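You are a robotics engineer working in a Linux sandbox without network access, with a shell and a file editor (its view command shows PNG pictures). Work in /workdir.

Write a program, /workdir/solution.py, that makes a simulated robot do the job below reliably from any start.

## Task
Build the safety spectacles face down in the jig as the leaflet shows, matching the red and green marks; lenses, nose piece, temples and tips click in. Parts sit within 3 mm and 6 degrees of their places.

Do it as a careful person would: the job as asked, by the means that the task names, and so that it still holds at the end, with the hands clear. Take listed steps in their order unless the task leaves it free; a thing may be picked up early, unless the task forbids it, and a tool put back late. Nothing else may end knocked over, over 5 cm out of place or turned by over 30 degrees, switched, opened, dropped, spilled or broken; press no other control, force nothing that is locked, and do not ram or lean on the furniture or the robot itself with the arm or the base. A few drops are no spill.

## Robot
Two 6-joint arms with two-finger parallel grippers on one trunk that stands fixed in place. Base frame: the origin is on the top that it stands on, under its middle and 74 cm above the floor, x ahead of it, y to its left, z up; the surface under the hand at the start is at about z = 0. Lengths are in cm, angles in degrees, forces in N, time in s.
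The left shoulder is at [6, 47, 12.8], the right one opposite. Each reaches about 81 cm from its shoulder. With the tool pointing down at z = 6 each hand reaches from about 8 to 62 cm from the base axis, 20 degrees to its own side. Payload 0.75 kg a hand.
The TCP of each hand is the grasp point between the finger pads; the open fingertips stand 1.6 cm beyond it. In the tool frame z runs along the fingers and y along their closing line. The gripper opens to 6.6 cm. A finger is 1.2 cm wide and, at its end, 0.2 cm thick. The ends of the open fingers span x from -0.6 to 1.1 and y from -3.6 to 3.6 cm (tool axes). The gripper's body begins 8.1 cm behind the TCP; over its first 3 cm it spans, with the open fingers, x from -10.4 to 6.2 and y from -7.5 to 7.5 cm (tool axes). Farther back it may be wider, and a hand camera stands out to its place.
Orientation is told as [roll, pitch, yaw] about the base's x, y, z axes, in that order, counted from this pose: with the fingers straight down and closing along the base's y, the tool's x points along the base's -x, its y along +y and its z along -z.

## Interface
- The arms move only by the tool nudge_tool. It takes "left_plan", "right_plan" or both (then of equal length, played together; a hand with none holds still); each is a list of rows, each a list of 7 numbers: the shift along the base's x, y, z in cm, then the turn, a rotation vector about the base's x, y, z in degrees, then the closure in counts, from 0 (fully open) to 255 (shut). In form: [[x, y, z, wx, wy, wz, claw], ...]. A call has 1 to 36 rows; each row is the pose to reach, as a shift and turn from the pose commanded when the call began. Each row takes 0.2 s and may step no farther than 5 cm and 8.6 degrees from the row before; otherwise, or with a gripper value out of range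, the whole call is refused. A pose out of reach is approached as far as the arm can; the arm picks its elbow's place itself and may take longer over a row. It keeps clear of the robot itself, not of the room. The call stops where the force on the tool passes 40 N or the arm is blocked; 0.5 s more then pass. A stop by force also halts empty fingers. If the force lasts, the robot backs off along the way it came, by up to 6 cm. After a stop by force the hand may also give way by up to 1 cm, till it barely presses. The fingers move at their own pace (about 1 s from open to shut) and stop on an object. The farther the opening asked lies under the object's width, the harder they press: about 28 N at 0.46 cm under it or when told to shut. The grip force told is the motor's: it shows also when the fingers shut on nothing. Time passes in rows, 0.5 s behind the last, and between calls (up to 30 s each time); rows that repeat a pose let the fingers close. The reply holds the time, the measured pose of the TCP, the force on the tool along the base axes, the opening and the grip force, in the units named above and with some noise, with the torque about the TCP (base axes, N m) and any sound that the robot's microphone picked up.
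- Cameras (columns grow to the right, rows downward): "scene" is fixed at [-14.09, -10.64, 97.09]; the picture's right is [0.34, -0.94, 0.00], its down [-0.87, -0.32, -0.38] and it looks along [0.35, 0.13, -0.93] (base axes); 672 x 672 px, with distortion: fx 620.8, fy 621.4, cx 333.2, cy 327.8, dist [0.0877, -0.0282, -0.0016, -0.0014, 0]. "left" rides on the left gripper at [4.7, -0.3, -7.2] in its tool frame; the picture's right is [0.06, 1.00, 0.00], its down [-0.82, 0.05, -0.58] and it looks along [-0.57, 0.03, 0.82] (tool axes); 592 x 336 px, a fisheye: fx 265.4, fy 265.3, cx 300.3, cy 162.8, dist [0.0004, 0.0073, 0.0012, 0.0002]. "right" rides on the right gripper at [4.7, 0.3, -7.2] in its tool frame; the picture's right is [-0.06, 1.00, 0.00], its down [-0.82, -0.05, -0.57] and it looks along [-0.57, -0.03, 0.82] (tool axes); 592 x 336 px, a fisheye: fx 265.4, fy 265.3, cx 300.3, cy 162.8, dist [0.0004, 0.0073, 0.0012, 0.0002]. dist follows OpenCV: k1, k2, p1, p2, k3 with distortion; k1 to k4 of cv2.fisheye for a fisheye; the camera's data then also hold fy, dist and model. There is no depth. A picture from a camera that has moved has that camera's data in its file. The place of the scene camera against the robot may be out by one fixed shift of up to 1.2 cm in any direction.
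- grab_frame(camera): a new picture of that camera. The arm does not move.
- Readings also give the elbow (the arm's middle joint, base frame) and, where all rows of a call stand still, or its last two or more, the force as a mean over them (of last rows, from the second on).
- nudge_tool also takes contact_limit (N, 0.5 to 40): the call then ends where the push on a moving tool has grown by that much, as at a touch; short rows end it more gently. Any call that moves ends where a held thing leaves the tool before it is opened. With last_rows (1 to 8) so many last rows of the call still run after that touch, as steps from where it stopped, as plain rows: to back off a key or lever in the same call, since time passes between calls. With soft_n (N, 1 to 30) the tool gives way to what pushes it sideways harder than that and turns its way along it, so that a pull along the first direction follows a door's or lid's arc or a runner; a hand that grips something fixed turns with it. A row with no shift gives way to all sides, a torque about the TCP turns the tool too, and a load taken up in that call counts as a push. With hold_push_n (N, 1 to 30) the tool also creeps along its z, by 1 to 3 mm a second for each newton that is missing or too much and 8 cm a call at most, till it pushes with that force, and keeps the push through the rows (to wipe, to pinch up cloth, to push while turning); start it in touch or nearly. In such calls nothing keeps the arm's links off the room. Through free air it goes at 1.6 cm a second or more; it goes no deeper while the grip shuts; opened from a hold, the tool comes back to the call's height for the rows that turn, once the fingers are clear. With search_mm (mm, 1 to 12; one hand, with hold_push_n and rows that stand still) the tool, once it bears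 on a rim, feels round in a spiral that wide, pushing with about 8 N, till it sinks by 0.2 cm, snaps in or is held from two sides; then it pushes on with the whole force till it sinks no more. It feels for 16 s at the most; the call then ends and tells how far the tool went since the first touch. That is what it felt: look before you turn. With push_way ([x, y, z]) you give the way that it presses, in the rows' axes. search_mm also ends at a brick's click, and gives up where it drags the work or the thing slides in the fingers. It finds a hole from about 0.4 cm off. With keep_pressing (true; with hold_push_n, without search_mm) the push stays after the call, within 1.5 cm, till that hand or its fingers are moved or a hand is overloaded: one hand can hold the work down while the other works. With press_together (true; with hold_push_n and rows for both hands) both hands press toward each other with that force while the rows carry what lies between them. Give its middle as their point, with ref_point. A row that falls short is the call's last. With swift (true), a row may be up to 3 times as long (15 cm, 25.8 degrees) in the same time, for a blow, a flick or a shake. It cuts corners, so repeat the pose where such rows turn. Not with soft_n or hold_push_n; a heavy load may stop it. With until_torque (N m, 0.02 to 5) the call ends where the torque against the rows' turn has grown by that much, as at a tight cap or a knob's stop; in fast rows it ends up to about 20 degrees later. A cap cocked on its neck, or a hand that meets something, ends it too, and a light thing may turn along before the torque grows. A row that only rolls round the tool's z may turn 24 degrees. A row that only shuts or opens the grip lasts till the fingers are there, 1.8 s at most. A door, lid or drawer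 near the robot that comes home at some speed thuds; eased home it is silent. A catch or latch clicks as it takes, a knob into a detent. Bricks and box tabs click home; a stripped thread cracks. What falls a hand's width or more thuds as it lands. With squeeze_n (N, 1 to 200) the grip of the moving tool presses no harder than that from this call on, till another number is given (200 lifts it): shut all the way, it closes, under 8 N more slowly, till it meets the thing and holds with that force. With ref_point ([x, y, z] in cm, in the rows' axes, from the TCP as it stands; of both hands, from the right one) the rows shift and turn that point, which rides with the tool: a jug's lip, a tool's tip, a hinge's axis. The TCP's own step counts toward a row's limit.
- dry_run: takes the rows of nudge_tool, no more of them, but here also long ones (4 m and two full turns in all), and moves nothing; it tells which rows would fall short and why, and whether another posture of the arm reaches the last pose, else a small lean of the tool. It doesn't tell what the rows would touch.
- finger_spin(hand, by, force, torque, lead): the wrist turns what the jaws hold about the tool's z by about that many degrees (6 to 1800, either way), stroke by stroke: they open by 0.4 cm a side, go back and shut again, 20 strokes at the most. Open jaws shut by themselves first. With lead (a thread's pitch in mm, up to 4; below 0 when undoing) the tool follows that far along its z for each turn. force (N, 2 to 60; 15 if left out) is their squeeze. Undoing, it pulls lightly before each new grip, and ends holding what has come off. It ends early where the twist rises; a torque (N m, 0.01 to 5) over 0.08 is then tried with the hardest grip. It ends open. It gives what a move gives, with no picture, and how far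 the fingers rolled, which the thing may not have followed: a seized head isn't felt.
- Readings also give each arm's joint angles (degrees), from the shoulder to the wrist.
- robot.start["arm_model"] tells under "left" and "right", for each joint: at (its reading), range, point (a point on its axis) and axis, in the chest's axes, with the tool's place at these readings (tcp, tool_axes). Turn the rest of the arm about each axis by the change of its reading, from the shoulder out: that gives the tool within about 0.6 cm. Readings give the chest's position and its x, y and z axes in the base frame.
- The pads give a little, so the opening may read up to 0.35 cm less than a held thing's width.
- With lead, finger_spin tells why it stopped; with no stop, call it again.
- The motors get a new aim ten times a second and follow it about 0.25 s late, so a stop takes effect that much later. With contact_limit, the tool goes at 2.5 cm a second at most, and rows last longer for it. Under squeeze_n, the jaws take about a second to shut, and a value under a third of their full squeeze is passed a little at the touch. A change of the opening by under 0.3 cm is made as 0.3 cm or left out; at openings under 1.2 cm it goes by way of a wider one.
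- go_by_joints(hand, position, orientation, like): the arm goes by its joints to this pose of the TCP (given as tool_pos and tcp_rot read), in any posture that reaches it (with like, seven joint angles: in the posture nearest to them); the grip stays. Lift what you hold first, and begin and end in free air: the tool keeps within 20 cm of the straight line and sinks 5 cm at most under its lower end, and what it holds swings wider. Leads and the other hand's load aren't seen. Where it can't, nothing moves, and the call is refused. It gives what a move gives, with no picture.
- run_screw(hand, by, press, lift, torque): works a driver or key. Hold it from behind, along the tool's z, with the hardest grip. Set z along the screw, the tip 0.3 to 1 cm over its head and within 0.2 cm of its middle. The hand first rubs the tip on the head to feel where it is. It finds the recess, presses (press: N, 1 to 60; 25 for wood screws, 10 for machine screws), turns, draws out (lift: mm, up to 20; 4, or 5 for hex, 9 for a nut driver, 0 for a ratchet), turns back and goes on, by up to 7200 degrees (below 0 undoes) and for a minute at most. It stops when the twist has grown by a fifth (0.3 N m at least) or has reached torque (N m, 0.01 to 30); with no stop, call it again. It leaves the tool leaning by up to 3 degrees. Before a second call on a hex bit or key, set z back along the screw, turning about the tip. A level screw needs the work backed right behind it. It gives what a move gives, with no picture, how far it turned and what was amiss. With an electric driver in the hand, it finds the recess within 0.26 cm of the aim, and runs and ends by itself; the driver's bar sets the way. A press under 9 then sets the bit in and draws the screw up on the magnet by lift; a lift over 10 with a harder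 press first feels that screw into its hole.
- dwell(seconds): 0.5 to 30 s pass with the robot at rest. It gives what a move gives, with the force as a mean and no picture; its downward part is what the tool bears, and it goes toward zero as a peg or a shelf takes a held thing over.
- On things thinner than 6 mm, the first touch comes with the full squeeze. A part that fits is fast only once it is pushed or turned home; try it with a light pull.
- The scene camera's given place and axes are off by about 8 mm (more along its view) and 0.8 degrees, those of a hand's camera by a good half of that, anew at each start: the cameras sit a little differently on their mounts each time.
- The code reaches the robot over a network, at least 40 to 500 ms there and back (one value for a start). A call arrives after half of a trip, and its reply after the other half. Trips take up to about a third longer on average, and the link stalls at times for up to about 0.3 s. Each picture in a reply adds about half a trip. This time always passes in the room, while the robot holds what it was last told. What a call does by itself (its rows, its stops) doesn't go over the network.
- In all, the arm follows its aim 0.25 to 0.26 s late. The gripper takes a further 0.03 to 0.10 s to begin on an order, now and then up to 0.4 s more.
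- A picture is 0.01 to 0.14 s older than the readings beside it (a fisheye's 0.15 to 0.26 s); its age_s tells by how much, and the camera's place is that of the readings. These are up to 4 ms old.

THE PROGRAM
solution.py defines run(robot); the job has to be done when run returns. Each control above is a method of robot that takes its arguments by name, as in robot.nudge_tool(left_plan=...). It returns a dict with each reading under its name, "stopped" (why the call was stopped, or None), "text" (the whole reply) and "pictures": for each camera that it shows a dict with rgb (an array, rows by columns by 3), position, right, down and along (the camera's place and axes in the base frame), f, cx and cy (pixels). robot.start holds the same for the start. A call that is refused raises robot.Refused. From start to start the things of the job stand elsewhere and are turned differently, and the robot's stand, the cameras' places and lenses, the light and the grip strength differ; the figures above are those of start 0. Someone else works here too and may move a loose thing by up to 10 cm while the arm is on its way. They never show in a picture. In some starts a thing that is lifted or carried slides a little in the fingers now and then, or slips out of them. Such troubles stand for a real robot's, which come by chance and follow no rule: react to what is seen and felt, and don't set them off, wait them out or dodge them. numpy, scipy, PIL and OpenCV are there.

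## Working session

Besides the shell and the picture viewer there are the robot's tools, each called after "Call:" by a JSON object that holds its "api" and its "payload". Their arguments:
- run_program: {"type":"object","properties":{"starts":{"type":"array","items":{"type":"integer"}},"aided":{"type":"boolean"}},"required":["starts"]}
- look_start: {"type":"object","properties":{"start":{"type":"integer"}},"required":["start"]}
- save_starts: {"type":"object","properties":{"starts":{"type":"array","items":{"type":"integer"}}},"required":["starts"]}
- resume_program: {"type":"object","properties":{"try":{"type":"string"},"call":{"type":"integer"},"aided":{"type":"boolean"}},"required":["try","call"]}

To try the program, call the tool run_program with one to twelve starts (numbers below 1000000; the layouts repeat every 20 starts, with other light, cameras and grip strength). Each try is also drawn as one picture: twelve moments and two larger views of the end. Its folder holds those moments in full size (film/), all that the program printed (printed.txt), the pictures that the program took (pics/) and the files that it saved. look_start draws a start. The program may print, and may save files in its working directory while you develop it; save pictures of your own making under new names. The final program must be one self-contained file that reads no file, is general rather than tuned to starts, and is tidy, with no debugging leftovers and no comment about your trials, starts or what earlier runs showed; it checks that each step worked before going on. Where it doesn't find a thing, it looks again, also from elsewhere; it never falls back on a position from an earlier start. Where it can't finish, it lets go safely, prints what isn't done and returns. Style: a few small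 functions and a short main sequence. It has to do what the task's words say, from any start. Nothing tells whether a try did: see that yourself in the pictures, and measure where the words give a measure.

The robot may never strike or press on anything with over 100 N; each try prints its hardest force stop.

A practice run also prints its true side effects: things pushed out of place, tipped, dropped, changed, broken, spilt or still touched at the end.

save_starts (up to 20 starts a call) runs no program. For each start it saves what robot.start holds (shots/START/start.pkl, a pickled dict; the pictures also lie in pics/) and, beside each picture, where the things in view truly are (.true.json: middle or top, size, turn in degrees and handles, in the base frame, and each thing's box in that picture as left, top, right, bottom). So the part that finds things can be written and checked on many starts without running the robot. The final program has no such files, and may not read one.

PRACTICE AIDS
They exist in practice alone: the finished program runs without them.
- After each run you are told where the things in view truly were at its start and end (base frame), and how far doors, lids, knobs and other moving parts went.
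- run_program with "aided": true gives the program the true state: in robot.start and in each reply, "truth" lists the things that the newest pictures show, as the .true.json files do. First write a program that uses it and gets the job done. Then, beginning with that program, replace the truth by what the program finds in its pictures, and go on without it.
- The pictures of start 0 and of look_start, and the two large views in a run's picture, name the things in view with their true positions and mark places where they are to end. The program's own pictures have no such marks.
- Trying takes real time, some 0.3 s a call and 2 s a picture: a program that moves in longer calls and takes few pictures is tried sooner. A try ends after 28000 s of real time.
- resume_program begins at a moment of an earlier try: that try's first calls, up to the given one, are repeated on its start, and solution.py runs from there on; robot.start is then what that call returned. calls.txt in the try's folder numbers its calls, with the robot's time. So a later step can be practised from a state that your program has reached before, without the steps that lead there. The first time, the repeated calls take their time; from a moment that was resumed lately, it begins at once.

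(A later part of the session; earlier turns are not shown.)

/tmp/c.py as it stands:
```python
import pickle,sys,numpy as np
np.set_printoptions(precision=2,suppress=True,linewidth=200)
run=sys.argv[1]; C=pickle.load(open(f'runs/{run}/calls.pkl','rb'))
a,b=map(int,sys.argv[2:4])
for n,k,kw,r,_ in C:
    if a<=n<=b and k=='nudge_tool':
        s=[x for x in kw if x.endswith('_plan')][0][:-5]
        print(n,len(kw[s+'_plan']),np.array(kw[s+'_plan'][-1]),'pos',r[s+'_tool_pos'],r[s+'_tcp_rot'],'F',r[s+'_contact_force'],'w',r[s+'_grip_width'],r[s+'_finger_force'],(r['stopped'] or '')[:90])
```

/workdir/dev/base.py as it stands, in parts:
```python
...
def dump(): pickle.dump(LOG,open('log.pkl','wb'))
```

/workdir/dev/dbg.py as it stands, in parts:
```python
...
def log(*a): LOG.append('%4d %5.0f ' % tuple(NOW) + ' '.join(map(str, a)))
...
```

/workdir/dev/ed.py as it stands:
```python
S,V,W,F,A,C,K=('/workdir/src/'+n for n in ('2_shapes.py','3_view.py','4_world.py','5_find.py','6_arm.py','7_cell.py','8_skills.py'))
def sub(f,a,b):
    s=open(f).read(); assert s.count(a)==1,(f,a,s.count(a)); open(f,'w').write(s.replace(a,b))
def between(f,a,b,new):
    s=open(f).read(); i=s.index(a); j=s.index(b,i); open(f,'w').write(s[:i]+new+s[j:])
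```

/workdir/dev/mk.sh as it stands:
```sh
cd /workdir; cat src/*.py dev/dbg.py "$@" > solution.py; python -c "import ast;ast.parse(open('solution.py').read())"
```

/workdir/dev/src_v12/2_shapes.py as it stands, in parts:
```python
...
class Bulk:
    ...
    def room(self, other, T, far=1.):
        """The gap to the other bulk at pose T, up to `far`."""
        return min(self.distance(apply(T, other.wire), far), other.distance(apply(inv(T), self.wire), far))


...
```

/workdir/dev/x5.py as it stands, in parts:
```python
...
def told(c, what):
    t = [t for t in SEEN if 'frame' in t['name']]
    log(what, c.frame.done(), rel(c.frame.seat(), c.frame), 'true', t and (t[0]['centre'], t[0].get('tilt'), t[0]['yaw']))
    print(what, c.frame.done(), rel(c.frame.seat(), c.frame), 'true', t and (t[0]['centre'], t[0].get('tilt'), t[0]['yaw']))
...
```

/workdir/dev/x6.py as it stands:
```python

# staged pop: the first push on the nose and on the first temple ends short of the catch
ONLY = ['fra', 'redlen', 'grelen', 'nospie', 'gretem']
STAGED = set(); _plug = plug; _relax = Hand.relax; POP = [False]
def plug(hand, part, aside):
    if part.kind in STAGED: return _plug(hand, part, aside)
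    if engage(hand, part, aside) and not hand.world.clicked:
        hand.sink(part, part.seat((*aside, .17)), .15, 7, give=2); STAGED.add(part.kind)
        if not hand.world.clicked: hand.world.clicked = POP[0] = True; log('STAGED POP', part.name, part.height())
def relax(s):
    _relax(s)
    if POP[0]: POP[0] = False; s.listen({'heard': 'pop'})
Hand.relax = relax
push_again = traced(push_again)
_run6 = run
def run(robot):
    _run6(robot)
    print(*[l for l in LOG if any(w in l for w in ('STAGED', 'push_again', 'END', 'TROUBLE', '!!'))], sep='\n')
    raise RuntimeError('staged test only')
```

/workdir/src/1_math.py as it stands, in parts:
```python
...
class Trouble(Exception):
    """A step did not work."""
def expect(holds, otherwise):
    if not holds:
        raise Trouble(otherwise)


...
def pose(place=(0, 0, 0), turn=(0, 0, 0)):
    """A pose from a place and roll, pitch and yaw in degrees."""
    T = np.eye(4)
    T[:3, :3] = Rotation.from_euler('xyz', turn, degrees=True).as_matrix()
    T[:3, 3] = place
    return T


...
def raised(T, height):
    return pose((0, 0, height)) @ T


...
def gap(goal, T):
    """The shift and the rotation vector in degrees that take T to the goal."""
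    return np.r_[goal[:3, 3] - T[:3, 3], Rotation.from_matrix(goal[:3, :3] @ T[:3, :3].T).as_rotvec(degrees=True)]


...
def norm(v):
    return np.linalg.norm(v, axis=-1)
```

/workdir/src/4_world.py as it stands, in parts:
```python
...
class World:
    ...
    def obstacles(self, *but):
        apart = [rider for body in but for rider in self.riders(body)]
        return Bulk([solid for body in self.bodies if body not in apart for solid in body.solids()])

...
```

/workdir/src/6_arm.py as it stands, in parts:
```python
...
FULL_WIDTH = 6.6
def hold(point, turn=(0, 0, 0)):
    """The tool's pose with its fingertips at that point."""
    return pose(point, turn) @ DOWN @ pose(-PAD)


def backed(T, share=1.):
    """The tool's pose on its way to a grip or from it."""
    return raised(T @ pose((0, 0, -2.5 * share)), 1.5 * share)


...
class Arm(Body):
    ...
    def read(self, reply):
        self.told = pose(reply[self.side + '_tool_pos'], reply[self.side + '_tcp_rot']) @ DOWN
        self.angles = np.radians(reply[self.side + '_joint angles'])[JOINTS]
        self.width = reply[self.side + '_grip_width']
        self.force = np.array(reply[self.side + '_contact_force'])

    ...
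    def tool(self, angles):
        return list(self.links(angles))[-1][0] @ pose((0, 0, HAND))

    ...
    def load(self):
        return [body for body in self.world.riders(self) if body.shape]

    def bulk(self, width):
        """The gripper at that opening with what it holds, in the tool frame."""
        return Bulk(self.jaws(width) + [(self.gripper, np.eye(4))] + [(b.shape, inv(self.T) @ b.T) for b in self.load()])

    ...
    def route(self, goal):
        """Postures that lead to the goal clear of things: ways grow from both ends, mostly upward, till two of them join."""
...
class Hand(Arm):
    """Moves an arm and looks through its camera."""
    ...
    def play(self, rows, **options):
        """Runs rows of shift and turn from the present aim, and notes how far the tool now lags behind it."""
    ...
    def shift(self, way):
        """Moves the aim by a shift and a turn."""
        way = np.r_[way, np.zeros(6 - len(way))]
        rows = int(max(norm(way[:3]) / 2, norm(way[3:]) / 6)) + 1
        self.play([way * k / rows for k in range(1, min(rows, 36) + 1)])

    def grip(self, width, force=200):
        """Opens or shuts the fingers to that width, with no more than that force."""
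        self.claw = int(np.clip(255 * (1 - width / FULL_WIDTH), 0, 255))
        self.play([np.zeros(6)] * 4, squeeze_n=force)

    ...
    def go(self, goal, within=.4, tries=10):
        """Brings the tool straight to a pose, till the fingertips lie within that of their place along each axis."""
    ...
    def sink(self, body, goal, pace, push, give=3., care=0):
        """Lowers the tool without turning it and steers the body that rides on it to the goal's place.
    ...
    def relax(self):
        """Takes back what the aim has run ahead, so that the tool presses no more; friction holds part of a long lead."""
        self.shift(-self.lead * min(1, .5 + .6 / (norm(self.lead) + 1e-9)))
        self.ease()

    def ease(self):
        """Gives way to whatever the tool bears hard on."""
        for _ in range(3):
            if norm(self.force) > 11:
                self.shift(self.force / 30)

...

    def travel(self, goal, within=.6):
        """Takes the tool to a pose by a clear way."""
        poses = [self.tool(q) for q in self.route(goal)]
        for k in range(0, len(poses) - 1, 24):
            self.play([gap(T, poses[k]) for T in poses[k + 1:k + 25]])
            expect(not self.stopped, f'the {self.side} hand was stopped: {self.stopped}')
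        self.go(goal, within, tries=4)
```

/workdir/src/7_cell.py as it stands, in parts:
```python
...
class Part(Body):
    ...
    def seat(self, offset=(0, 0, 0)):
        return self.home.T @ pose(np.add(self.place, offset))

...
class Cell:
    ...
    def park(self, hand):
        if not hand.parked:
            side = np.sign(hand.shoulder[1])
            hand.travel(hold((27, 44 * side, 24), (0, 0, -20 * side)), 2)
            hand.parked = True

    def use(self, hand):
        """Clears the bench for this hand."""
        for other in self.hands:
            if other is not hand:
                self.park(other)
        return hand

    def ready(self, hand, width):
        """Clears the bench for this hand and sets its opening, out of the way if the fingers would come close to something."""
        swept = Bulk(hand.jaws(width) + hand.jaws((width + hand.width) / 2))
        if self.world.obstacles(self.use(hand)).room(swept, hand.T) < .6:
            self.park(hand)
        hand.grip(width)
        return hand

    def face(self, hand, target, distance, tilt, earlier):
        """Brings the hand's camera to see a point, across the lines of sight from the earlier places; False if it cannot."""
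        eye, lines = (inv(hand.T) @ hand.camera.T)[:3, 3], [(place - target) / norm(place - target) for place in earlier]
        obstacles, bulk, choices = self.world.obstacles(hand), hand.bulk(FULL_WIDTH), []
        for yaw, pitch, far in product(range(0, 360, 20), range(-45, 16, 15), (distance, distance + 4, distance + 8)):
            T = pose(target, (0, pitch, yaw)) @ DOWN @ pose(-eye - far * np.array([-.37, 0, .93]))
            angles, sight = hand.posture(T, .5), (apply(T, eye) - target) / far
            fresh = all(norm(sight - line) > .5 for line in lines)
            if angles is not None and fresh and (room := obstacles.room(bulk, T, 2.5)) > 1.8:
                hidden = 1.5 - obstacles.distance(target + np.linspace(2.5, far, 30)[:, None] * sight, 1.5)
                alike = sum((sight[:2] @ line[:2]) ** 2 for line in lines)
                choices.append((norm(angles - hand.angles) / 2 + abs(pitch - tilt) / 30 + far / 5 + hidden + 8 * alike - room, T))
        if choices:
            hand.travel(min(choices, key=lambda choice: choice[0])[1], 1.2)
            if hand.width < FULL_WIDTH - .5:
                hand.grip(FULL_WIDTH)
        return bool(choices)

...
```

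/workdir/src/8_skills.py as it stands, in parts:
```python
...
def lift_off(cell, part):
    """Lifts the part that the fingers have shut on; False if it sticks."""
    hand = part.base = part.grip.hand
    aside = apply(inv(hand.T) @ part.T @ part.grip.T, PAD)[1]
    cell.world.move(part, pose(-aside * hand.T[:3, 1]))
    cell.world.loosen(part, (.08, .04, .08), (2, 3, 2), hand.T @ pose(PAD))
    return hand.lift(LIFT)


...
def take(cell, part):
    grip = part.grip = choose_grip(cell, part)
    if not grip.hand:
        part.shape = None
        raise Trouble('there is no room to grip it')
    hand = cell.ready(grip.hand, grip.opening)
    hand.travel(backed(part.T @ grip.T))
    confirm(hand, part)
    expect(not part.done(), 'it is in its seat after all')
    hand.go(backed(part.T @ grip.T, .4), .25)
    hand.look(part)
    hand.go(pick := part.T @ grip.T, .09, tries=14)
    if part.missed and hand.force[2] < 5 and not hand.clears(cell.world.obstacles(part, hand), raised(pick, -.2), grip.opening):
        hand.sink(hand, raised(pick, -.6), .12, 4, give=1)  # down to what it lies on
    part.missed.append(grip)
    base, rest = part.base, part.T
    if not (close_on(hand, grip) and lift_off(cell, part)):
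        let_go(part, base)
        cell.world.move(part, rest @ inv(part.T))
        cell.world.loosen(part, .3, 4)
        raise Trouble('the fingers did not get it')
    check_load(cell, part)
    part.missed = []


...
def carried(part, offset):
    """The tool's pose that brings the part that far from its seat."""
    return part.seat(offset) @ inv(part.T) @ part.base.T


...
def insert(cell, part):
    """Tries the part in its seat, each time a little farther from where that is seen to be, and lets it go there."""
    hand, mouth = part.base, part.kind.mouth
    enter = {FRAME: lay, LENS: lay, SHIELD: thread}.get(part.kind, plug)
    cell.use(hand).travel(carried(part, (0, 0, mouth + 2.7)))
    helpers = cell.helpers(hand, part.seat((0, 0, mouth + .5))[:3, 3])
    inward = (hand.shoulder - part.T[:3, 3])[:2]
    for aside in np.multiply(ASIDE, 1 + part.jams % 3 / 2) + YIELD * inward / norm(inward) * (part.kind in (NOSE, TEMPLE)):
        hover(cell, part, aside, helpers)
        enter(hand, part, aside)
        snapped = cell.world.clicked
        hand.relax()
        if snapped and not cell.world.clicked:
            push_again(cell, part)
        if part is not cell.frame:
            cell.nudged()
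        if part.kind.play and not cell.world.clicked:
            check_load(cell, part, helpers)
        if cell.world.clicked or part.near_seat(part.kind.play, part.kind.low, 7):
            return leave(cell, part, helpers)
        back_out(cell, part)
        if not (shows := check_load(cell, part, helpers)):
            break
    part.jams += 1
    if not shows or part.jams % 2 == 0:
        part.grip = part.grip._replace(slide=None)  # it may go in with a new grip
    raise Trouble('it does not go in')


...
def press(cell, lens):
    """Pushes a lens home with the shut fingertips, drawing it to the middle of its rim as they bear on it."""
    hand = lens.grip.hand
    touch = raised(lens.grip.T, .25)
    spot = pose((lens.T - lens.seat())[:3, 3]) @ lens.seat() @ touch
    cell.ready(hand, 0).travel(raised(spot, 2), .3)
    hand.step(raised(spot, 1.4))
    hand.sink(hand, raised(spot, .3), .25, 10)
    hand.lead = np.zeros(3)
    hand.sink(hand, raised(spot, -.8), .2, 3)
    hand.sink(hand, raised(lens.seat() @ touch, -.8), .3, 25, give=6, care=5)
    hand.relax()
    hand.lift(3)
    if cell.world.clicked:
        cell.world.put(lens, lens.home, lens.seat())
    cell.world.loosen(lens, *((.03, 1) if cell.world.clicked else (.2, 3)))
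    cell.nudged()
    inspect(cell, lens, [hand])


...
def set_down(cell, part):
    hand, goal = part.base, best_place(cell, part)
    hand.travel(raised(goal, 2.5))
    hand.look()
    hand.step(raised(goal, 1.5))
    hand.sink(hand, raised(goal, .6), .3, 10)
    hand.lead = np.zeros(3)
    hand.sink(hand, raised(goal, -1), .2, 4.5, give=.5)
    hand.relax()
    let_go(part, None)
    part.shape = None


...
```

```bash
cd /workdir && python /tmp/c.py 036_start86 548 553 | cut -c1-150; python /tmp/c.py 041_start133 272 282 | cut -c1-150; cat > solution.py <<'EOF'
import numpy as np
def run(robot):
    def short(r): return ' | '.join(l[:260] for l in r['text'].split('\n') if not l.startswith(('left', 'right', 'chest', 'time', 'truth')))
    def rows(d, n=5): return [[*map(float, np.multiply(d, k / n)), 0, 0, 0, 255] for k in range(1, n + 1)]
    for d in [(0, 0, 10)] + [(round(5 * np.cos(a), 1), round(5 * np.sin(a), 1), 1) for a in np.radians(range(0, 360, 45))]:
        print(d, short(robot.dry_run(right_plan=rows(d))))
    for d in (0, 0, 6), (1.4, -4.8, 1.5), (0, 0, 15):
        r = robot.nudge_tool(right_plan=rows(d, 6)); print('moved', d, r['right_tool_pos'], short(r), {k: v for k, v in r.items() if not k.startswith(('left', 'right', 'chest', 'text', 'pictures')) and v})
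    raise SystemExit('probe only')
EOF
```

```text
548 24 [  0.48  -8.31  -0.78 -20.41  21.34 -69.34  45.  ] pos [24.07, -16.88, 28.34] [3.3, -4.4, 8.7] F [-2.4, -3.4, -3.3] w 5.41 0.1 
549 24 [  0.09  -8.71   3.26 -18.24 -11.78 -79.81  45.  ] pos [24.06, -25.33, 31.67] [-6.0, -22.6, -69.1] F [-2.1, -2.8, -2.6] w 5.41 0.0 
550 24 [ -2.78  -0.59 -16.23  -4.47 -10.41 -14.26  45.  ] pos [23.98, -26.51, 32.34] [-1.5, -27.0, -83.2] F [-0.6, -0.8, -1.5] w 5.41 0.1 
551 8 [-2.83 -2.51 -7.    0.49 -0.36  0.   45.  ] pos [21.32, -29.13, 25.09] [-1.6, -28.0, -83.9] F [2.8, 3.3, 1.9] w 5.41 0.1 
552 10 [ -2.95   0.08 -17.79  -0.46  -7.4   -5.74  45.  ] pos [18.25, -29.06, 7.96] [7.5, -27.0, -93.8] F [1.2, 0.1, 2.2] w 5.41 0.1 
553 1 [ 0.37  0.02 -0.67  0.55  1.04  4.15 45.  ] pos [18.48, -29.06, 7.19] [6.8, -26.4, -89.9] F [-0.2, 1.1, 2.8] w 5.41 0.0 
272 4 [  0.   0.   0.   0.   0.   0. 142.] pos [1.71, -12.35, 7.33] [-0.6, -15.8, 35.8] F [1.4, -4.6, -0.9] w 2.89 0.1 
273 24 [ -3.99  -2.29  24.37   2.12  10.87  11.63 142.  ] pos [-2.67, -14.01, 30.78] [7.2, -8.3, 45.1] F [-0.9, -0.3, -2.9] w 2.89 0.1 
274 24 [  3.74  -2.03   4.51  -4.52 -15.77  69.24 142.  ] pos [1.14, -16.05, 35.9] [-6.2, -6.2, 117.0] F [0.1, -1.9, -3.8] w 2.89 0.0 
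275 24 [  1.14   4.95 -16.15  -9.79  -3.19  21.65 142.  ] pos [2.24, -11.41, 20.56] [-3.0, 2.4, 138.9] F [-0.2, 0.9, 2.2] w 2.89 0.1 
276 12 [  0.61   0.87 -13.47  -3.31   2.8    1.45 142.  ] pos [2.64, -11.28, 13.98] [-1.0, 3.4, 137.8] F [-0.9, 1.1, 3.3] w 2.89 0.1 
277 4 [  0.53   0.48  -7.38  -0.89   1.63   2.79 142.  ] pos [2.65, -11.3, 13.95] [-1.0, 3.4, 137.8] F [-0.4, 1.1, 3.6] w 2.89 0.0 
278 4 [  0.52   0.5   -7.35  -0.89   1.63   2.79 142.  ] pos [2.65, -11.31, 13.93] [-0.9, 3.5, 137.8] F [-0.7, 0.5, 1.6] w 2.89 0.1 
279 4 [  0.52   0.51  -7.33  -0.75   1.65   2.79 142.  ] pos [2.65, -11.32, 13.91] [-0.9, 3.5, 137.8] F [0.2, 1.6, 2.0] w 2.89 0.1 
280 4 [  0.52   0.52  -7.31  -0.75   1.65   2.79 142.  ] pos [2.66, -11.33, 13.88] [-0.9, 3.5, 137.8] F [-0.1, 0.9, 2.0] w 2.89 0.0 
282 5 [  0.6    0.29  -9.72  -0.64   2.13   3.   142.  ] pos [2.66, -11.36, 13.82] [-0.8, 3.6, 137.8] F [-0.9, -0.7, 1.5] w 2.89 0.0 
```

Call:
{"api": "resume_program", "payload": {"try": "045_start153", "call": 290}}

```text
start 153: the program crashed; ended at 524 s after 12 calls; force stops 0; side effects: sp nose is still touched; picture: runs/046_start153/film.png
truly, at the start (base frame, cm): frame front middle [22.5, 22.0, 3.0], turned -90.0 degrees; side shield middle [22.1, -20.5, 3.2], turned -90.0 degrees; side shield middle [22.1, -25.5, 3.2], turned -90.0 degrees; red-dot lens middle [32.0, 27.0, 2.8], turned -90.0 degrees; red-band temple middle [31.0, -20.5, 6.2], turned -90.0 degrees; ear tip middle [29.9, -30.5, 4.0], turned -90.0 degrees; green-dot lens middle [31.7, 18.6, 2.6], turned -95.0 degrees; green-band temple middle [31.0, -25.5, 6.2], turned -90.0 degrees; ear tip middle [29.9, -35.5, 4.0], turned -90.0 degrees; nose piece middle [2.8, -10.6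, 0.8], turned -126.0 degrees; leaflet middle [54.0, -8.5, 13.3], turned -96.0 degrees; steel test ball middle [44.0, 24.0, 1.2], turned -90.0 degrees
truly, at the end (base frame, cm): frame front middle [26.0, -3.0, 3.6], turned -90.0 degrees; side shield middle [22.1, -20.5, 3.2], turned -90.0 degrees; side shield middle [22.1, -25.5, 3.2], turned -90.0 degrees; red-dot lens middle [26.1, 0.7, 3.5], turned -90.0 degrees; red-band temple middle [31.0, -20.5, 6.2], turned -90.0 degrees; ear tip middle [29.9, -30.5, 4.0], turned -90.0 degrees; green-dot lens middle [26.0, -6.7, 3.5], turned -90.0 degrees; green-band temple middle [31.0, -25.5, 6.2], turned -90.0 degrees; ear tip middle [29.9, -35.5, 4.0], turned -90.0 degrees; nose piece middle [4.0, -14.6, 19.3], turned -126.0 degrees
(0, 0, 10) 
(np.float64(5.0), np.float64(0.0), 1) 
(np.float64(3.5), np.float64(3.5), 1) 
(np.float64(0.0), np.float64(5.0), 1) 
(np.float64(-3.5), np.float64(3.5), 1) 
(np.float64(-5.0), np.float64(0.0), 1) every row is in reach
(np.float64(-3.5), np.float64(-3.5), 1) every row is in reach
(np.float64(-0.0), np.float64(-5.0), 1) every row is in reach
(np.float64(3.5), np.float64(-3.5), 1) every row is in reach
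moved (0, 0, 6) [3.16, -10.69, 4.71]  {'time_s': 520.6}
moved (1.4, -4.8, 1.5) [4.37, -14.93, 6.77]  {'time_s': 522.5}
moved (0, 0, 15) [4.45, -15.06, 21.29]  {'time_s': 524.4}
probe only
```

```bash
cd /workdir && cat src/*.py > solution.py
```

```text
(no output)
```

```bash
cd /workdir && export OMP_NUM_THREADS=1 OPENBLAS_NUM_THREADS=1 && grep -n 'def room' -A8 src/2_shapes.py && cat > /tmp/e6.py <<'EOF'
exec(open('/workdir/dev/ed.py').read())
s=open(A).read(); s=s[:s.index('    def travel(self, goal, within=.6):')]+'''    def trace(self, goal):
        """Plays a clear way to a pose. Where the robot holds the arm off its mast, it steps outward and gives False."""
        poses = [self.tool(q) for q in self.route(goal)]
        for k in range(0, len(poses) - 1, 24):
            self.lead = np.zeros(3)
            self.play([gap(T, poses[k]) for T in poses[k + 1:k + 25]])
            expect(not self.stopped, f'the {self.side} hand was stopped: {self.stopped}')
            if norm(self.lead) > 5:
                outward = (*4 * self.T[:2, 3] / norm(self.T[:2, 3]), 1.5)
                if self.world.obstacles(self).room(self.bulk(self.width), pose(outward) @ self.T) > .5:
                    self.shift(outward)
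                return False
        return True

    def travel(self, goal, within=.6):
        """Takes the tool to a pose by a clear way; False if it is held back time and again."""
        arrived = any(self.trace(goal) for _ in range(3))
        if arrived:
            self.go(goal, within, tries=4)
        return arrived

    def park(self):
        side = np.sign(self.shoulder[1])
        self.parked = self.parked or self.travel(hold((27, 44 * side, 24), (0, 0, -20 * side)), 2)
'''
open(A,'w').write(s)
sub(C,'''        if not hand.parked:
            side = np.sign(hand.shoulder[1])
            hand.travel(hold((27, 44 * side, 24), (0, 0, -20 * side)), 2)
            hand.parked = True
''','''        """Takes a hand out to its side; if the other one hems it in, that goes first."""
        try:
            hand.park()
        except Trouble:
            for each in sorted(self.hands, key=lambda each: each is hand):
                each.park()
''')
sub(C,'''        if choices:
            hand.travel(min(choices, key=lambda choice: choice[0])[1], 1.2)
            if hand.width < FULL_WIDTH - .5:
                hand.grip(FULL_WIDTH)
''','''        if choices and hand.travel(min(choices, key=lambda choice: choice[0])[1], 1.2) and hand.width < FULL_WIDTH - .5:
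            hand.grip(FULL_WIDTH)
''')
sub(K,'''    hand.travel(backed(part.T @ grip.T))
''','''    if not hand.travel(backed(part.T @ grip.T)):
        part.missed.append(grip)
        raise Trouble('the hand does not get to it')
''')
sub(K,'''    cell.use(hand).travel(carried(part, (0, 0, mouth + 2.7)))
''','''    expect(cell.use(hand).travel(carried(part, (0, 0, mouth + 2.7))), 'the hand does not get to its seat')
''')
sub(K,'''    cell.ready(hand, 0).travel(raised(spot, 2), .3)
''','''    expect(cell.ready(hand, 0).travel(raised(spot, 2), .3), 'the hand does not get to it')
''')
sub(K,'''    hand.travel(raised(goal, 2.5))
''','''    expect(hand.travel(raised(goal, 2.5)), 'the hand does not get to a free place')
''')
sub(K,'''    hand = part.base
    hand.grip(part.grip.opening)
    hand.go(part.seat((0, 0, .3)) @ part.grip.T, .08)
''','''    hand, higher = part.base, part.seat((0, 0, .3)) @ part.grip.T
    hand.grip(part.grip.opening)
    hand.go(raised(higher, .5), .15)
    hand.sink(hand, higher, .15, 10, care=5)
''')
EOF
python /tmp/e6.py; grep -n 'travel(\|\.park(' src/*.py; sed -n '/^def push_again/,/^def back_out/p' src/8_skills.py
```

```text
97:    def room(self, other, T, far=1.):
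98-        """The gap to the other bulk at pose T, up to `far`."""
99-        return min(self.distance(apply(T, other.wire), far), other.distance(apply(inv(T), self.wire), far))
100-
101-
102-def box(xs, ys, zs, at=(0, 0)):
103-    return np.array([(x + at[0], y + at[1], z) for x in xs for y in ys for z in zs], float)
104-
105-
src/6_arm.py:295:    def travel(self, goal, within=.6):
src/6_arm.py:304:        self.parked = self.parked or self.travel(hold((27, 44 * side, 24), (0, 0, -20 * side)), 2)
src/7_cell.py:128:            self.park(hand)
src/7_cell.py:149:            hand.park()
src/7_cell.py:152:                each.park()
src/7_cell.py:158:                self.park(other)
src/7_cell.py:165:            self.park(hand)
src/7_cell.py:181:        if choices and hand.travel(min(choices, key=lambda choice: choice[0])[1], 1.2) and hand.width < FULL_WIDTH - .5:
src/8_skills.py:140:    if not hand.travel(backed(part.T @ grip.T)):
src/8_skills.py:249:    expect(cell.use(hand).travel(carried(part, (0, 0, mouth + 2.7))), 'the hand does not get to its seat')
src/8_skills.py:304:    expect(cell.ready(hand, 0).travel(raised(spot, 2), .3), 'the hand does not get to it')
src/8_skills.py:351:    expect(hand.travel(raised(goal, 2.5)), 'the hand does not get to a free place')
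def push_again(cell, part):
    """A part pops out if the fingers met the frame before it was quite home; they take it higher up and push once more."""
    hand, higher = part.base, part.seat((0, 0, .3)) @ part.grip.T
    hand.grip(part.grip.opening)
    hand.go(raised(higher, .5), .15)
    hand.sink(hand, higher, .15, 10, care=5)
    close_on(hand, part.grip)
    cell.world.move(part, part.seat((0, 0, .2)) @ inv(part.T))
    hand.lead = np.zeros(3)
    hand.sink(part, part.seat((0, 0, -.5)), .25, 28, give=6)
    hand.relax()


def back_out(cell, part):
```

```bash
cd /workdir && sed -i "s/ONLY = \['fra', 'redlen', 'grelen', 'nospie', 'gretem'\]/ONLY = ['fra', 'redlen', 'grelen', 'nospie']/; s/if engage(hand, part, aside) and not hand.world.clicked:/if engage(hand, part, aside) and part.near_seat(.35, 1, 10) and not hand.world.clicked:/; s/for w in ('STAGED', 'push_again', 'END', 'TROUBLE', '!!'))\], sep/for w in ('STAGED', 'push_again', 'END nos', 'TROUBLE', 'HELD', 'HEMMED'))][:14], sep/" dev/x6.py && cat >> dev/x6.py <<'EOF'
_trace = Hand.trace
def trace(s, goal):
    try: r = _trace(s, goal)
    except Trouble as e: log('HEMMED', e); raise
    if not r: log('HELD BACK', s.side, s.T[:3, 3], goal[:3, 3])
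    return r
Hand.trace = trace
EOF
sh dev/mk.sh dev/x6.py && python -c "
import ast;ast.parse(open('/workdir/solution.py').read())"
```

```text
(no output)
```

Call:
{"api": "run_program", "payload": {"starts": [153,150,133,147], "aided": true}}

```text
start 153: the program crashed; ended at 624 s after 394 calls; force stops 0; side effects: none; picture: runs/047_start153/film.png
truly, at the start (base frame, cm): frame front middle [22.5, 22.0, 3.0], turned -90.0 degrees; side shield middle [22.1, -20.5, 3.2], turned -90.0 degrees; side shield middle [22.1, -25.5, 3.2], turned -90.0 degrees; red-dot lens middle [32.0, 27.0, 2.8], turned -90.0 degrees; red-band temple middle [31.0, -20.5, 6.2], turned -90.0 degrees; ear tip middle [29.9, -30.5, 4.0], turned -90.0 degrees; green-dot lens middle [31.7, 18.6, 2.6], turned -95.0 degrees; green-band temple middle [31.0, -25.5, 6.2], turned -90.0 degrees; ear tip middle [29.9, -35.5, 4.0], turned -90.0 degrees; nose piece middle [2.8, -10.6, 0.8], turned -126.0 degrees; leaflet middle [54.0, -8.5, 13.3], turned -96.0 degrees; steel test ball middle [44.0, 24.0, 1.2], turned -90.0 degrees
truly, at the end (base frame, cm): frame front middle [26.0, -3.0, 3.6], turned -90.0 degrees; side shield middle [22.1, -20.5, 3.2], turned -90.0 degrees; side shield middle [22.1, -25.5, 3.2], turned -90.0 degrees; red-dot lens middle [25.9, 0.7, 3.5], turned -90.0 degrees; red-band temple middle [31.0, -20.5, 6.2], turned -90.0 degrees; green-dot lens middle [26.0, -6.8, 3.5], turned -90.0 degrees; green-band temple middle [31.0, -25.5, 6.2], turned -90.0 degrees; nose piece middle [26.0, -3.0, 4.0], turned -90.0 degrees; steel test ball middle [44.0, 24.0, 1.2], turned -90.0 degrees; leaflet middle [54.0, -8.5, 13.3], turned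 -96.0 degrees
 356   586 STAGED POP nose piece 0.17621649575129883
 388   618   push_again nospie [-0.02 -0.11  0.33  0.88 -0.54 -0.12] (err [-0.1  -0.12  0.27] tilt 0 yaw -90.0 z 4.3)
 394   623 END nospie True [-0.02 -0.    0.03 -0.12  0.14 -0.35] (err [0.   0.01 0.07] tilt 0 yaw -90.0 z 4.0) frame [-0.06 -0.03  0.03  0.03  0.06  0.05] (err [-0.31 -0.08 -0.06] tilt 0 yaw -90.0 z 3.6)
Traceback (most recent call last):
  File "solution.py", line 1869, in run
    raise RuntimeError('staged test only')
RuntimeError: staged test only

start 150: the program crashed; ended at 576 s after 384 calls; force stops 0; side effects: none; picture: runs/047_start150/film.png
truly, at the start (base frame, cm): frame front middle [27.5, 27.0, 3.0], turned -90.0 degrees; side shield middle [27.1, -15.5, 3.2], turned -90.0 degrees; side shield middle [27.1, -20.5, 3.2], turned -90.0 degrees; red-dot lens middle [36.6, 31.9, 2.8], turned -99.0 degrees; red-band temple middle [36.0, -15.5, 6.2], turned -90.0 degrees; ear tip middle [34.9, -25.5, 4.0], turned -90.0 degrees; green-dot lens middle [37.5, 25.1, 2.3], turned -89.0 degrees; green-band temple middle [36.0, -20.5, 6.2], turned -90.0 degrees; ear tip middle [34.9, -30.5, 4.0], turned -90.0 degrees; nose piece middle [40.7, -29.8, 0.8], turned -166.0 degrees; steel test ball middle [49.0, 29.0, 1.2], turned -90.0 degrees; leaflet middle [59.5, 3.3, 13.3], turned -93.0 degrees
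truly, at the end (base frame, cm): frame front middle [30.9, 1.9, 3.6], turned -90.0 degrees; side shield middle [27.1, -15.5, 3.2], turned -90.0 degrees; side shield middle [27.1, -20.5, 3.2], turned -90.0 degrees; red-dot lens middle [30.9, 5.7, 3.5], turned -89.0 degrees; red-band temple middle [36.0, -15.5, 6.2], turned -90.0 degrees; ear tip middle [34.9, -25.5, 4.0], turned -90.0 degrees; green-dot lens middle [31.0, -1.8, 3.5], turned -90.0 degrees; green-band temple middle [36.0, -20.5, 6.2], turned -90.0 degrees; ear tip middle [34.9, -30.5, 4.0], turned -90.0 degrees; nose piece middle [31.0, 1.9, 4.0], turned -90.0 degrees; steel test ball middle [49.0, 29.0, 1.2], turned -90.0 degrees; leaflet middle [59.5, 3.3, 13.3], turned -93.0 degrees
 341   537 STAGED POP nose piece 0.1973545571794313
 378   571   push_again nospie [ 0.   -0.05  0.29  1.39 -1.01  0.09] (err [-0.08 -0.06  0.22] tilt 1 yaw -90.0 z 4.4)
 384   575 END nospie True [ 0.01 -0.    0.02 -0.07  0.37 -0.23] (err [-0.06  0.    0.07] tilt 0 yaw -90.0 z 4.0) frame [-0.05 -0.02  0.04  0.    0.21  0.2 ] (err [-0.21 -0.15 -0.07] tilt 0 yaw -90.0 z 3.6)
Traceback (most recent call last):
  File "solution.py", line 1869, in run
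    raise RuntimeError('staged test only')
RuntimeError: staged test only

start 133: the program crashed; ended at 852 s after 447 calls; force stops 0; side effects: none; picture: runs/047_start133/film.png
truly, at the start (base frame, cm): frame front middle [22.5, 22.0, 3.0], turned -90.0 degrees; side shield middle [22.1, -20.5, 3.2], turned -90.0 degrees; side shield middle [22.1, -25.5, 3.2], turned -90.0 degrees; red-dot lens middle [32.0, 27.0, 2.8], turned -90.0 degrees; red-band temple middle [31.0, -20.5, 6.2], turned -90.0 degrees; ear tip middle [29.9, -30.5, 4.0], turned -90.0 degrees; green-dot lens middle [31.7, 18.6, 2.6], turned -95.0 degrees; green-band temple middle [31.0, -25.5, 6.2], turned -90.0 degrees; ear tip middle [29.9, -35.5, 4.0], turned -90.0 degrees; nose piece middle [2.8, -10.6, 0.8], turned -126.0 degrees; leaflet middle [54.0, -8.5, 13.3], turned -96.0 degrees; steel test ball middle [44.0, 24.0, 1.2], turned -90.0 degrees
truly, at the end (base frame, cm): frame front middle [25.9, -3.1, 3.6], turned -90.0 degrees; side shield middle [22.1, -20.5, 3.2], turned -90.0 degrees; side shield middle [22.1, -25.5, 3.2], turned -90.0 degrees; red-dot lens middle [25.9, 0.7, 3.5], turned -89.0 degrees; red-band temple middle [31.0, -20.5, 6.2], turned -90.0 degrees; ear tip middle [29.9, -30.5, 4.0], turned -90.0 degrees; green-dot lens middle [26.0, -6.8, 3.5], turned -91.0 degrees; green-band temple middle [31.0, -25.5, 6.2], turned -90.0 degrees; nose piece middle [26.0, -3.0, 4.0], turned -90.0 degrees; steel test ball middle [44.0, 24.0, 1.2], turned -90.0 degrees; leaflet middle [54.0, -8.5, 13.3], turned -96.0 degrees
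 418   813 STAGED POP nose piece 0.17634414686924682
 441   844   push_again nospie [ 0.04 -0.02  0.05  0.78 -0.05 -0.14] (err [ 0.07 -0.02  0.09] tilt 0 yaw -90.0 z 4.0)
 447   850 END nospie True [-0.02 -0.    0.03 -0.05  0.25 -0.41] (err [-0.09 -0.09  0.07] tilt 0 yaw -90.0 z 4.0) frame [-0.06 -0.06  0.03 -0.01  0.2   0.36] (err [-0.36 -0.02 -0.06] tilt 0 yaw -90.0 z 3.6)
Traceback (most recent call last):
  File "solution.py", line 1869, in run
    raise RuntimeError('staged test only')
RuntimeError: staged test only

start 147: the program crashed; ended at 708 s after 434 calls; force stops 0; side effects: none; picture: runs/047_start147/film.png
truly, at the start (base frame, cm): frame front middle [27.5, 32.0, 3.0], turned -90.0 degrees; side shield middle [27.1, -10.5, 3.2], turned -90.0 degrees; side shield middle [27.1, -15.5, 3.2], turned -90.0 degrees; red-dot lens middle [37.0, 37.0, 2.8], turned -90.0 degrees; red-band temple middle [36.0, -10.5, 6.2], turned -90.0 degrees; ear tip middle [34.9, -20.5, 4.0], turned -90.0 degrees; green-dot lens middle [36.3, 28.3, 2.7], turned -94.0 degrees; green-band temple middle [36.0, -15.5, 6.2], turned -90.0 degrees; ear tip middle [34.9, -25.5, 4.0], turned -90.0 degrees; nose piece middle [36.7, 1.9, 1.0], turned -170.0 degrees; leaflet middle [54.8, -3.0, 13.3], turned -75.0 degrees; steel test ball middle [49.0, 34.0, 1.2], turned -90.0 degrees
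truly, at the end (base frame, cm): frame front middle [31.0, 7.0, 3.6], turned -90.0 degrees; side shield middle [27.1, -10.5, 3.2], turned -90.0 degrees; side shield middle [27.1, -15.5, 3.2], turned -90.0 degrees; red-dot lens middle [31.0, 10.8, 3.5], turned -91.0 degrees; red-band temple middle [36.0, -10.5, 6.2], turned -90.0 degrees; ear tip middle [34.9, -20.5, 4.0], turned -90.0 degrees; green-dot lens middle [30.9, 3.3, 3.5], turned -90.0 degrees; green-band temple middle [36.0, -15.5, 6.2], turned -90.0 degrees; ear tip middle [34.9, -25.5, 4.0], turned -90.0 degrees; nose piece middle [31.0, 7.1, 4.0], turned -91.0 degrees; leaflet middle [54.8, -3.0, 13.3], turned -75.0 degrees; steel test ball middle [49.0, 34.0, 1.2], turned -90.0 degrees
 314   530 END nospie False [-10.79   3.8   -2.97   0.18  -0.1  -28.82] (err [ 0.15 -0.24  0.28] tilt 14 yaw -113.0 z 0.8) frame [-0.07  0.04  0.05  0.02  0.08 -0.15] (err [ 0.11  0.19 -0.04] tilt 0 yaw -90.0 z 3.6)
 394   670 STAGED POP nose piece 0.19937900849887977
 428   703   push_again nospie [ 0.   -0.03  0.36 -1.29 -0.89 -0.27] (err [-0.08 -0.02  0.29] tilt 1 yaw -91.0 z 4.4)
 434   707 END nospie True [ 0.01  0.01  0.02 -0.06  0.41 -0.46] (err [ 0.04 -0.08  0.07] tilt 0 yaw -91.0 z 4.0) frame [-0.04  0.05  0.05  0.02  0.12 -0.35] (err [ 0.03  0.19 -0.03] tilt 0 yaw -90.0 z 3.6)
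Traceback (most recent call last):
  File "solution.py", line 1869, in run
    raise RuntimeError('staged test only')
RuntimeError: staged test only
```

```bash
cd /workdir && cat src/*.py > solution.py
```

```text
(no output)
```

```bash
cd /workdir && export OMP_NUM_THREADS=1 OPENBLAS_NUM_THREADS=1 && cat > /tmp/rl.py <<'EOF'
import pickle,glob,numpy as np
np.set_printoptions(precision=2,suppress=True,linewidth=200)
R={}
for d in sorted(glob.glob('/workdir/runs/03[4-7]_*')+glob.glob('/workdir/runs/04[157]_*')):
    try: C=pickle.load(open(d+'/calls.pkl','rb'))
    except Exception: continue
    for i,(n,k,kw,r,_) in enumerate(C[:-3]):
        if k=='nudge_tool' and r.get('heard') and 'snap' in r['heard'] and not r['stopped']:
            s='left' if 'left_plan' in kw else 'right'; w=r[s+'_grip_width']
            kind='lens' if w<.15 else 'temple' if w<.9 else 'tip' if w<1.2 else 'nose'
            if C[i+1][1]!='nudge_tool' or s+'_plan' not in C[i+1][2]: continue
            r2=C[i+1][3]; up=C[i+1][2][s+'_plan'][-1][2]
            R.setdefault(kind,[]).append((r[s+'_contact_force'][2],up,r2[s+'_tool_pos'][2]-r[s+'_tool_pos'][2],r2[s+'_contact_force'][2],d[-12:],n))
for k,v in R.items():
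    a=np.array([x[:4] for x in v]); print(k,len(a))
    for j,name in enumerate(('F snap','aim up','rise','F after')): print('   ',name,np.percentile(a[:,j],(5,25,50,75,90,100)))
a=sorted(R['nose'],key=lambda x:-x[2])
for x in a[:12]+a[-6:]: print('%.1f %.2f %.2f %.1f %s %d'%x)
pickle.dump(R,open('/tmp/R.pkl','wb'))
EOF
python /tmp/rl.py; grep -n "pin" src/2_shapes.py | head -5
```

```text
nose 54
    F snap [13.87 16.23 18.05 19.98 22.1  26.9 ]
    aim up [0.76 0.99 1.3  1.57 2.01 2.89]
    rise [-0.02  0.    0.02  0.09  0.35  0.77]
    F after [-1.73 -0.18  0.9   1.9   2.97 19.1 ]
temple 97
    F snap [ 5.68 10.   12.1  14.1  15.28 20.2 ]
    aim up [0.49 0.82 1.03 1.27 1.44 2.6 ]
    rise [-0.01  0.    0.02  0.06  0.21  1.09]
    F after [-1.62 -0.7   0.8   2.5   3.82  8.9 ]
lens 98
    F snap [12.4  16.   18.2  20.08 21.73 24.5 ]
    aim up [0.51 0.74 0.9  1.27 1.52 2.86]
    rise [-0.    0.01  0.02  0.02  0.03  0.72]
    F after [0.   2.25 3.35 4.4  5.8  9.6 ]
tip 71
    F snap [ 7.05  8.1   9.9  13.1  15.7  24.9 ]
    aim up [0.87 1.2  1.43 1.71 2.11 6.06]
    rise [-0.06  0.    0.02  0.06  0.12  0.67]
    F after [ 0.1  1.8  3.2  5.6  6.4 12.5]
18.1 2.40 0.77 -2.0 /035_start61 391
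18.7 2.89 0.71 -1.7 /035_start63 457
15.2 1.75 0.58 -1.3 /036_start80 348
19.3 2.50 0.55 -0.7 /035_start60 354
13.8 1.74 0.45 -1.8 045_start147 402
15.3 2.04 0.36 -0.9 /036_start83 384
16.5 1.62 0.33 0.8 047_start147 427
16.2 1.63 0.32 0.2 047_start153 387
17.5 2.36 0.31 -0.4 047_start150 377
19.8 2.36 0.31 -1.6 /035_start62 373
13.2 1.37 0.26 -2.5 045_start153 436
15.8 1.27 0.21 -1.4 /036_start88 374
14.0 0.72 -0.01 3.9 037_start106 412
17.2 0.98 -0.01 0.7 041_start142 410
26.9 1.46 -0.01 2.4 041_start126 445
19.1 1.96 -0.03 1.5 /034_start43 502
12.6 0.96 -0.04 0.8 /034_start46 544
18.3 1.57 -0.04 0.5 /035_start73 326
6:    'metal': ((215, 215, 228), (120, 125, 130)), 'pin': ((150, 150, 150), (130, 130, 128)),
147:            pin = np.vstack([disc(.295, (3, 3.49), (x, y * side)), disc(.2, (3.62,), (x, y * side))])
148:            solids.append(('pin', pin, .2))
192:    return Shape([('pin', slab(.3, .15, (0, .8)), .1), ('blue', slab(.425, .195, (.8, 4.43)), .2),
```

```bash
cd /workdir && cat > /tmp/e7.py <<'EOF'
exec(open('/workdir/dev/ed.py').read())
sub(A,'''        """Takes back what the aim has run ahead, so that the tool presses no more; friction holds part of a long lead."""
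        self.shift(-self.lead * min(1, .5 + .6 / (norm(self.lead) + 1e-9)))
        self.ease()
''','''        """Takes back what the aim has run ahead till the tool presses no more; going farther would lift the work."""
        way = -self.lead * min(1, .5 + .6 / (norm(self.lead) + 1e-9))  # friction holds part of a long lead
        self.shift([*way[:2], min(way[2], .8)])
        for _ in np.arange(.9, way[2], .3):
            if self.force[2] > 3:
                self.shift([0, 0, .3])
        self.ease()
''')
EOF
python /tmp/e7.py && sed -i "s/ONLY = \['fra', 'redlen', 'grelen', 'nospie'\]/ONLY = ['fra', 'redlen', 'grelen', 'nospie', 'redtem', 'gretem']/; s/'STAGED', 'push_again', 'END nos', 'TROUBLE', 'HELD', 'HEMMED'))\]\[:14\]/'RELAX', 'TROUBLE', 'HELD', 'HEMMED'))][:14]/" dev/x6.py && cat >> dev/x6.py <<'EOF'
_relax2 = Hand.relax
def relax2(s):
    z, f, lead, n, c = s.told[2, 3], s.force[2], s.lead[2], NOW[0], s.world.clicked and not POP[0]; _relax2(s)
    if c and s.load(): log('RELAX', s.load()[0].name, 'F %.0f lead %.2f steps %d rise %.2f F after %.1f' % (f, lead, NOW[0] - n, s.told[2, 3] - z, s.force[2]))
Hand.relax = relax2
EOF
sh dev/mk.sh dev/x6.py && python -c "
import ast;ast.parse(open('/workdir/solution.py').read())"
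```

```text
(no output)
```

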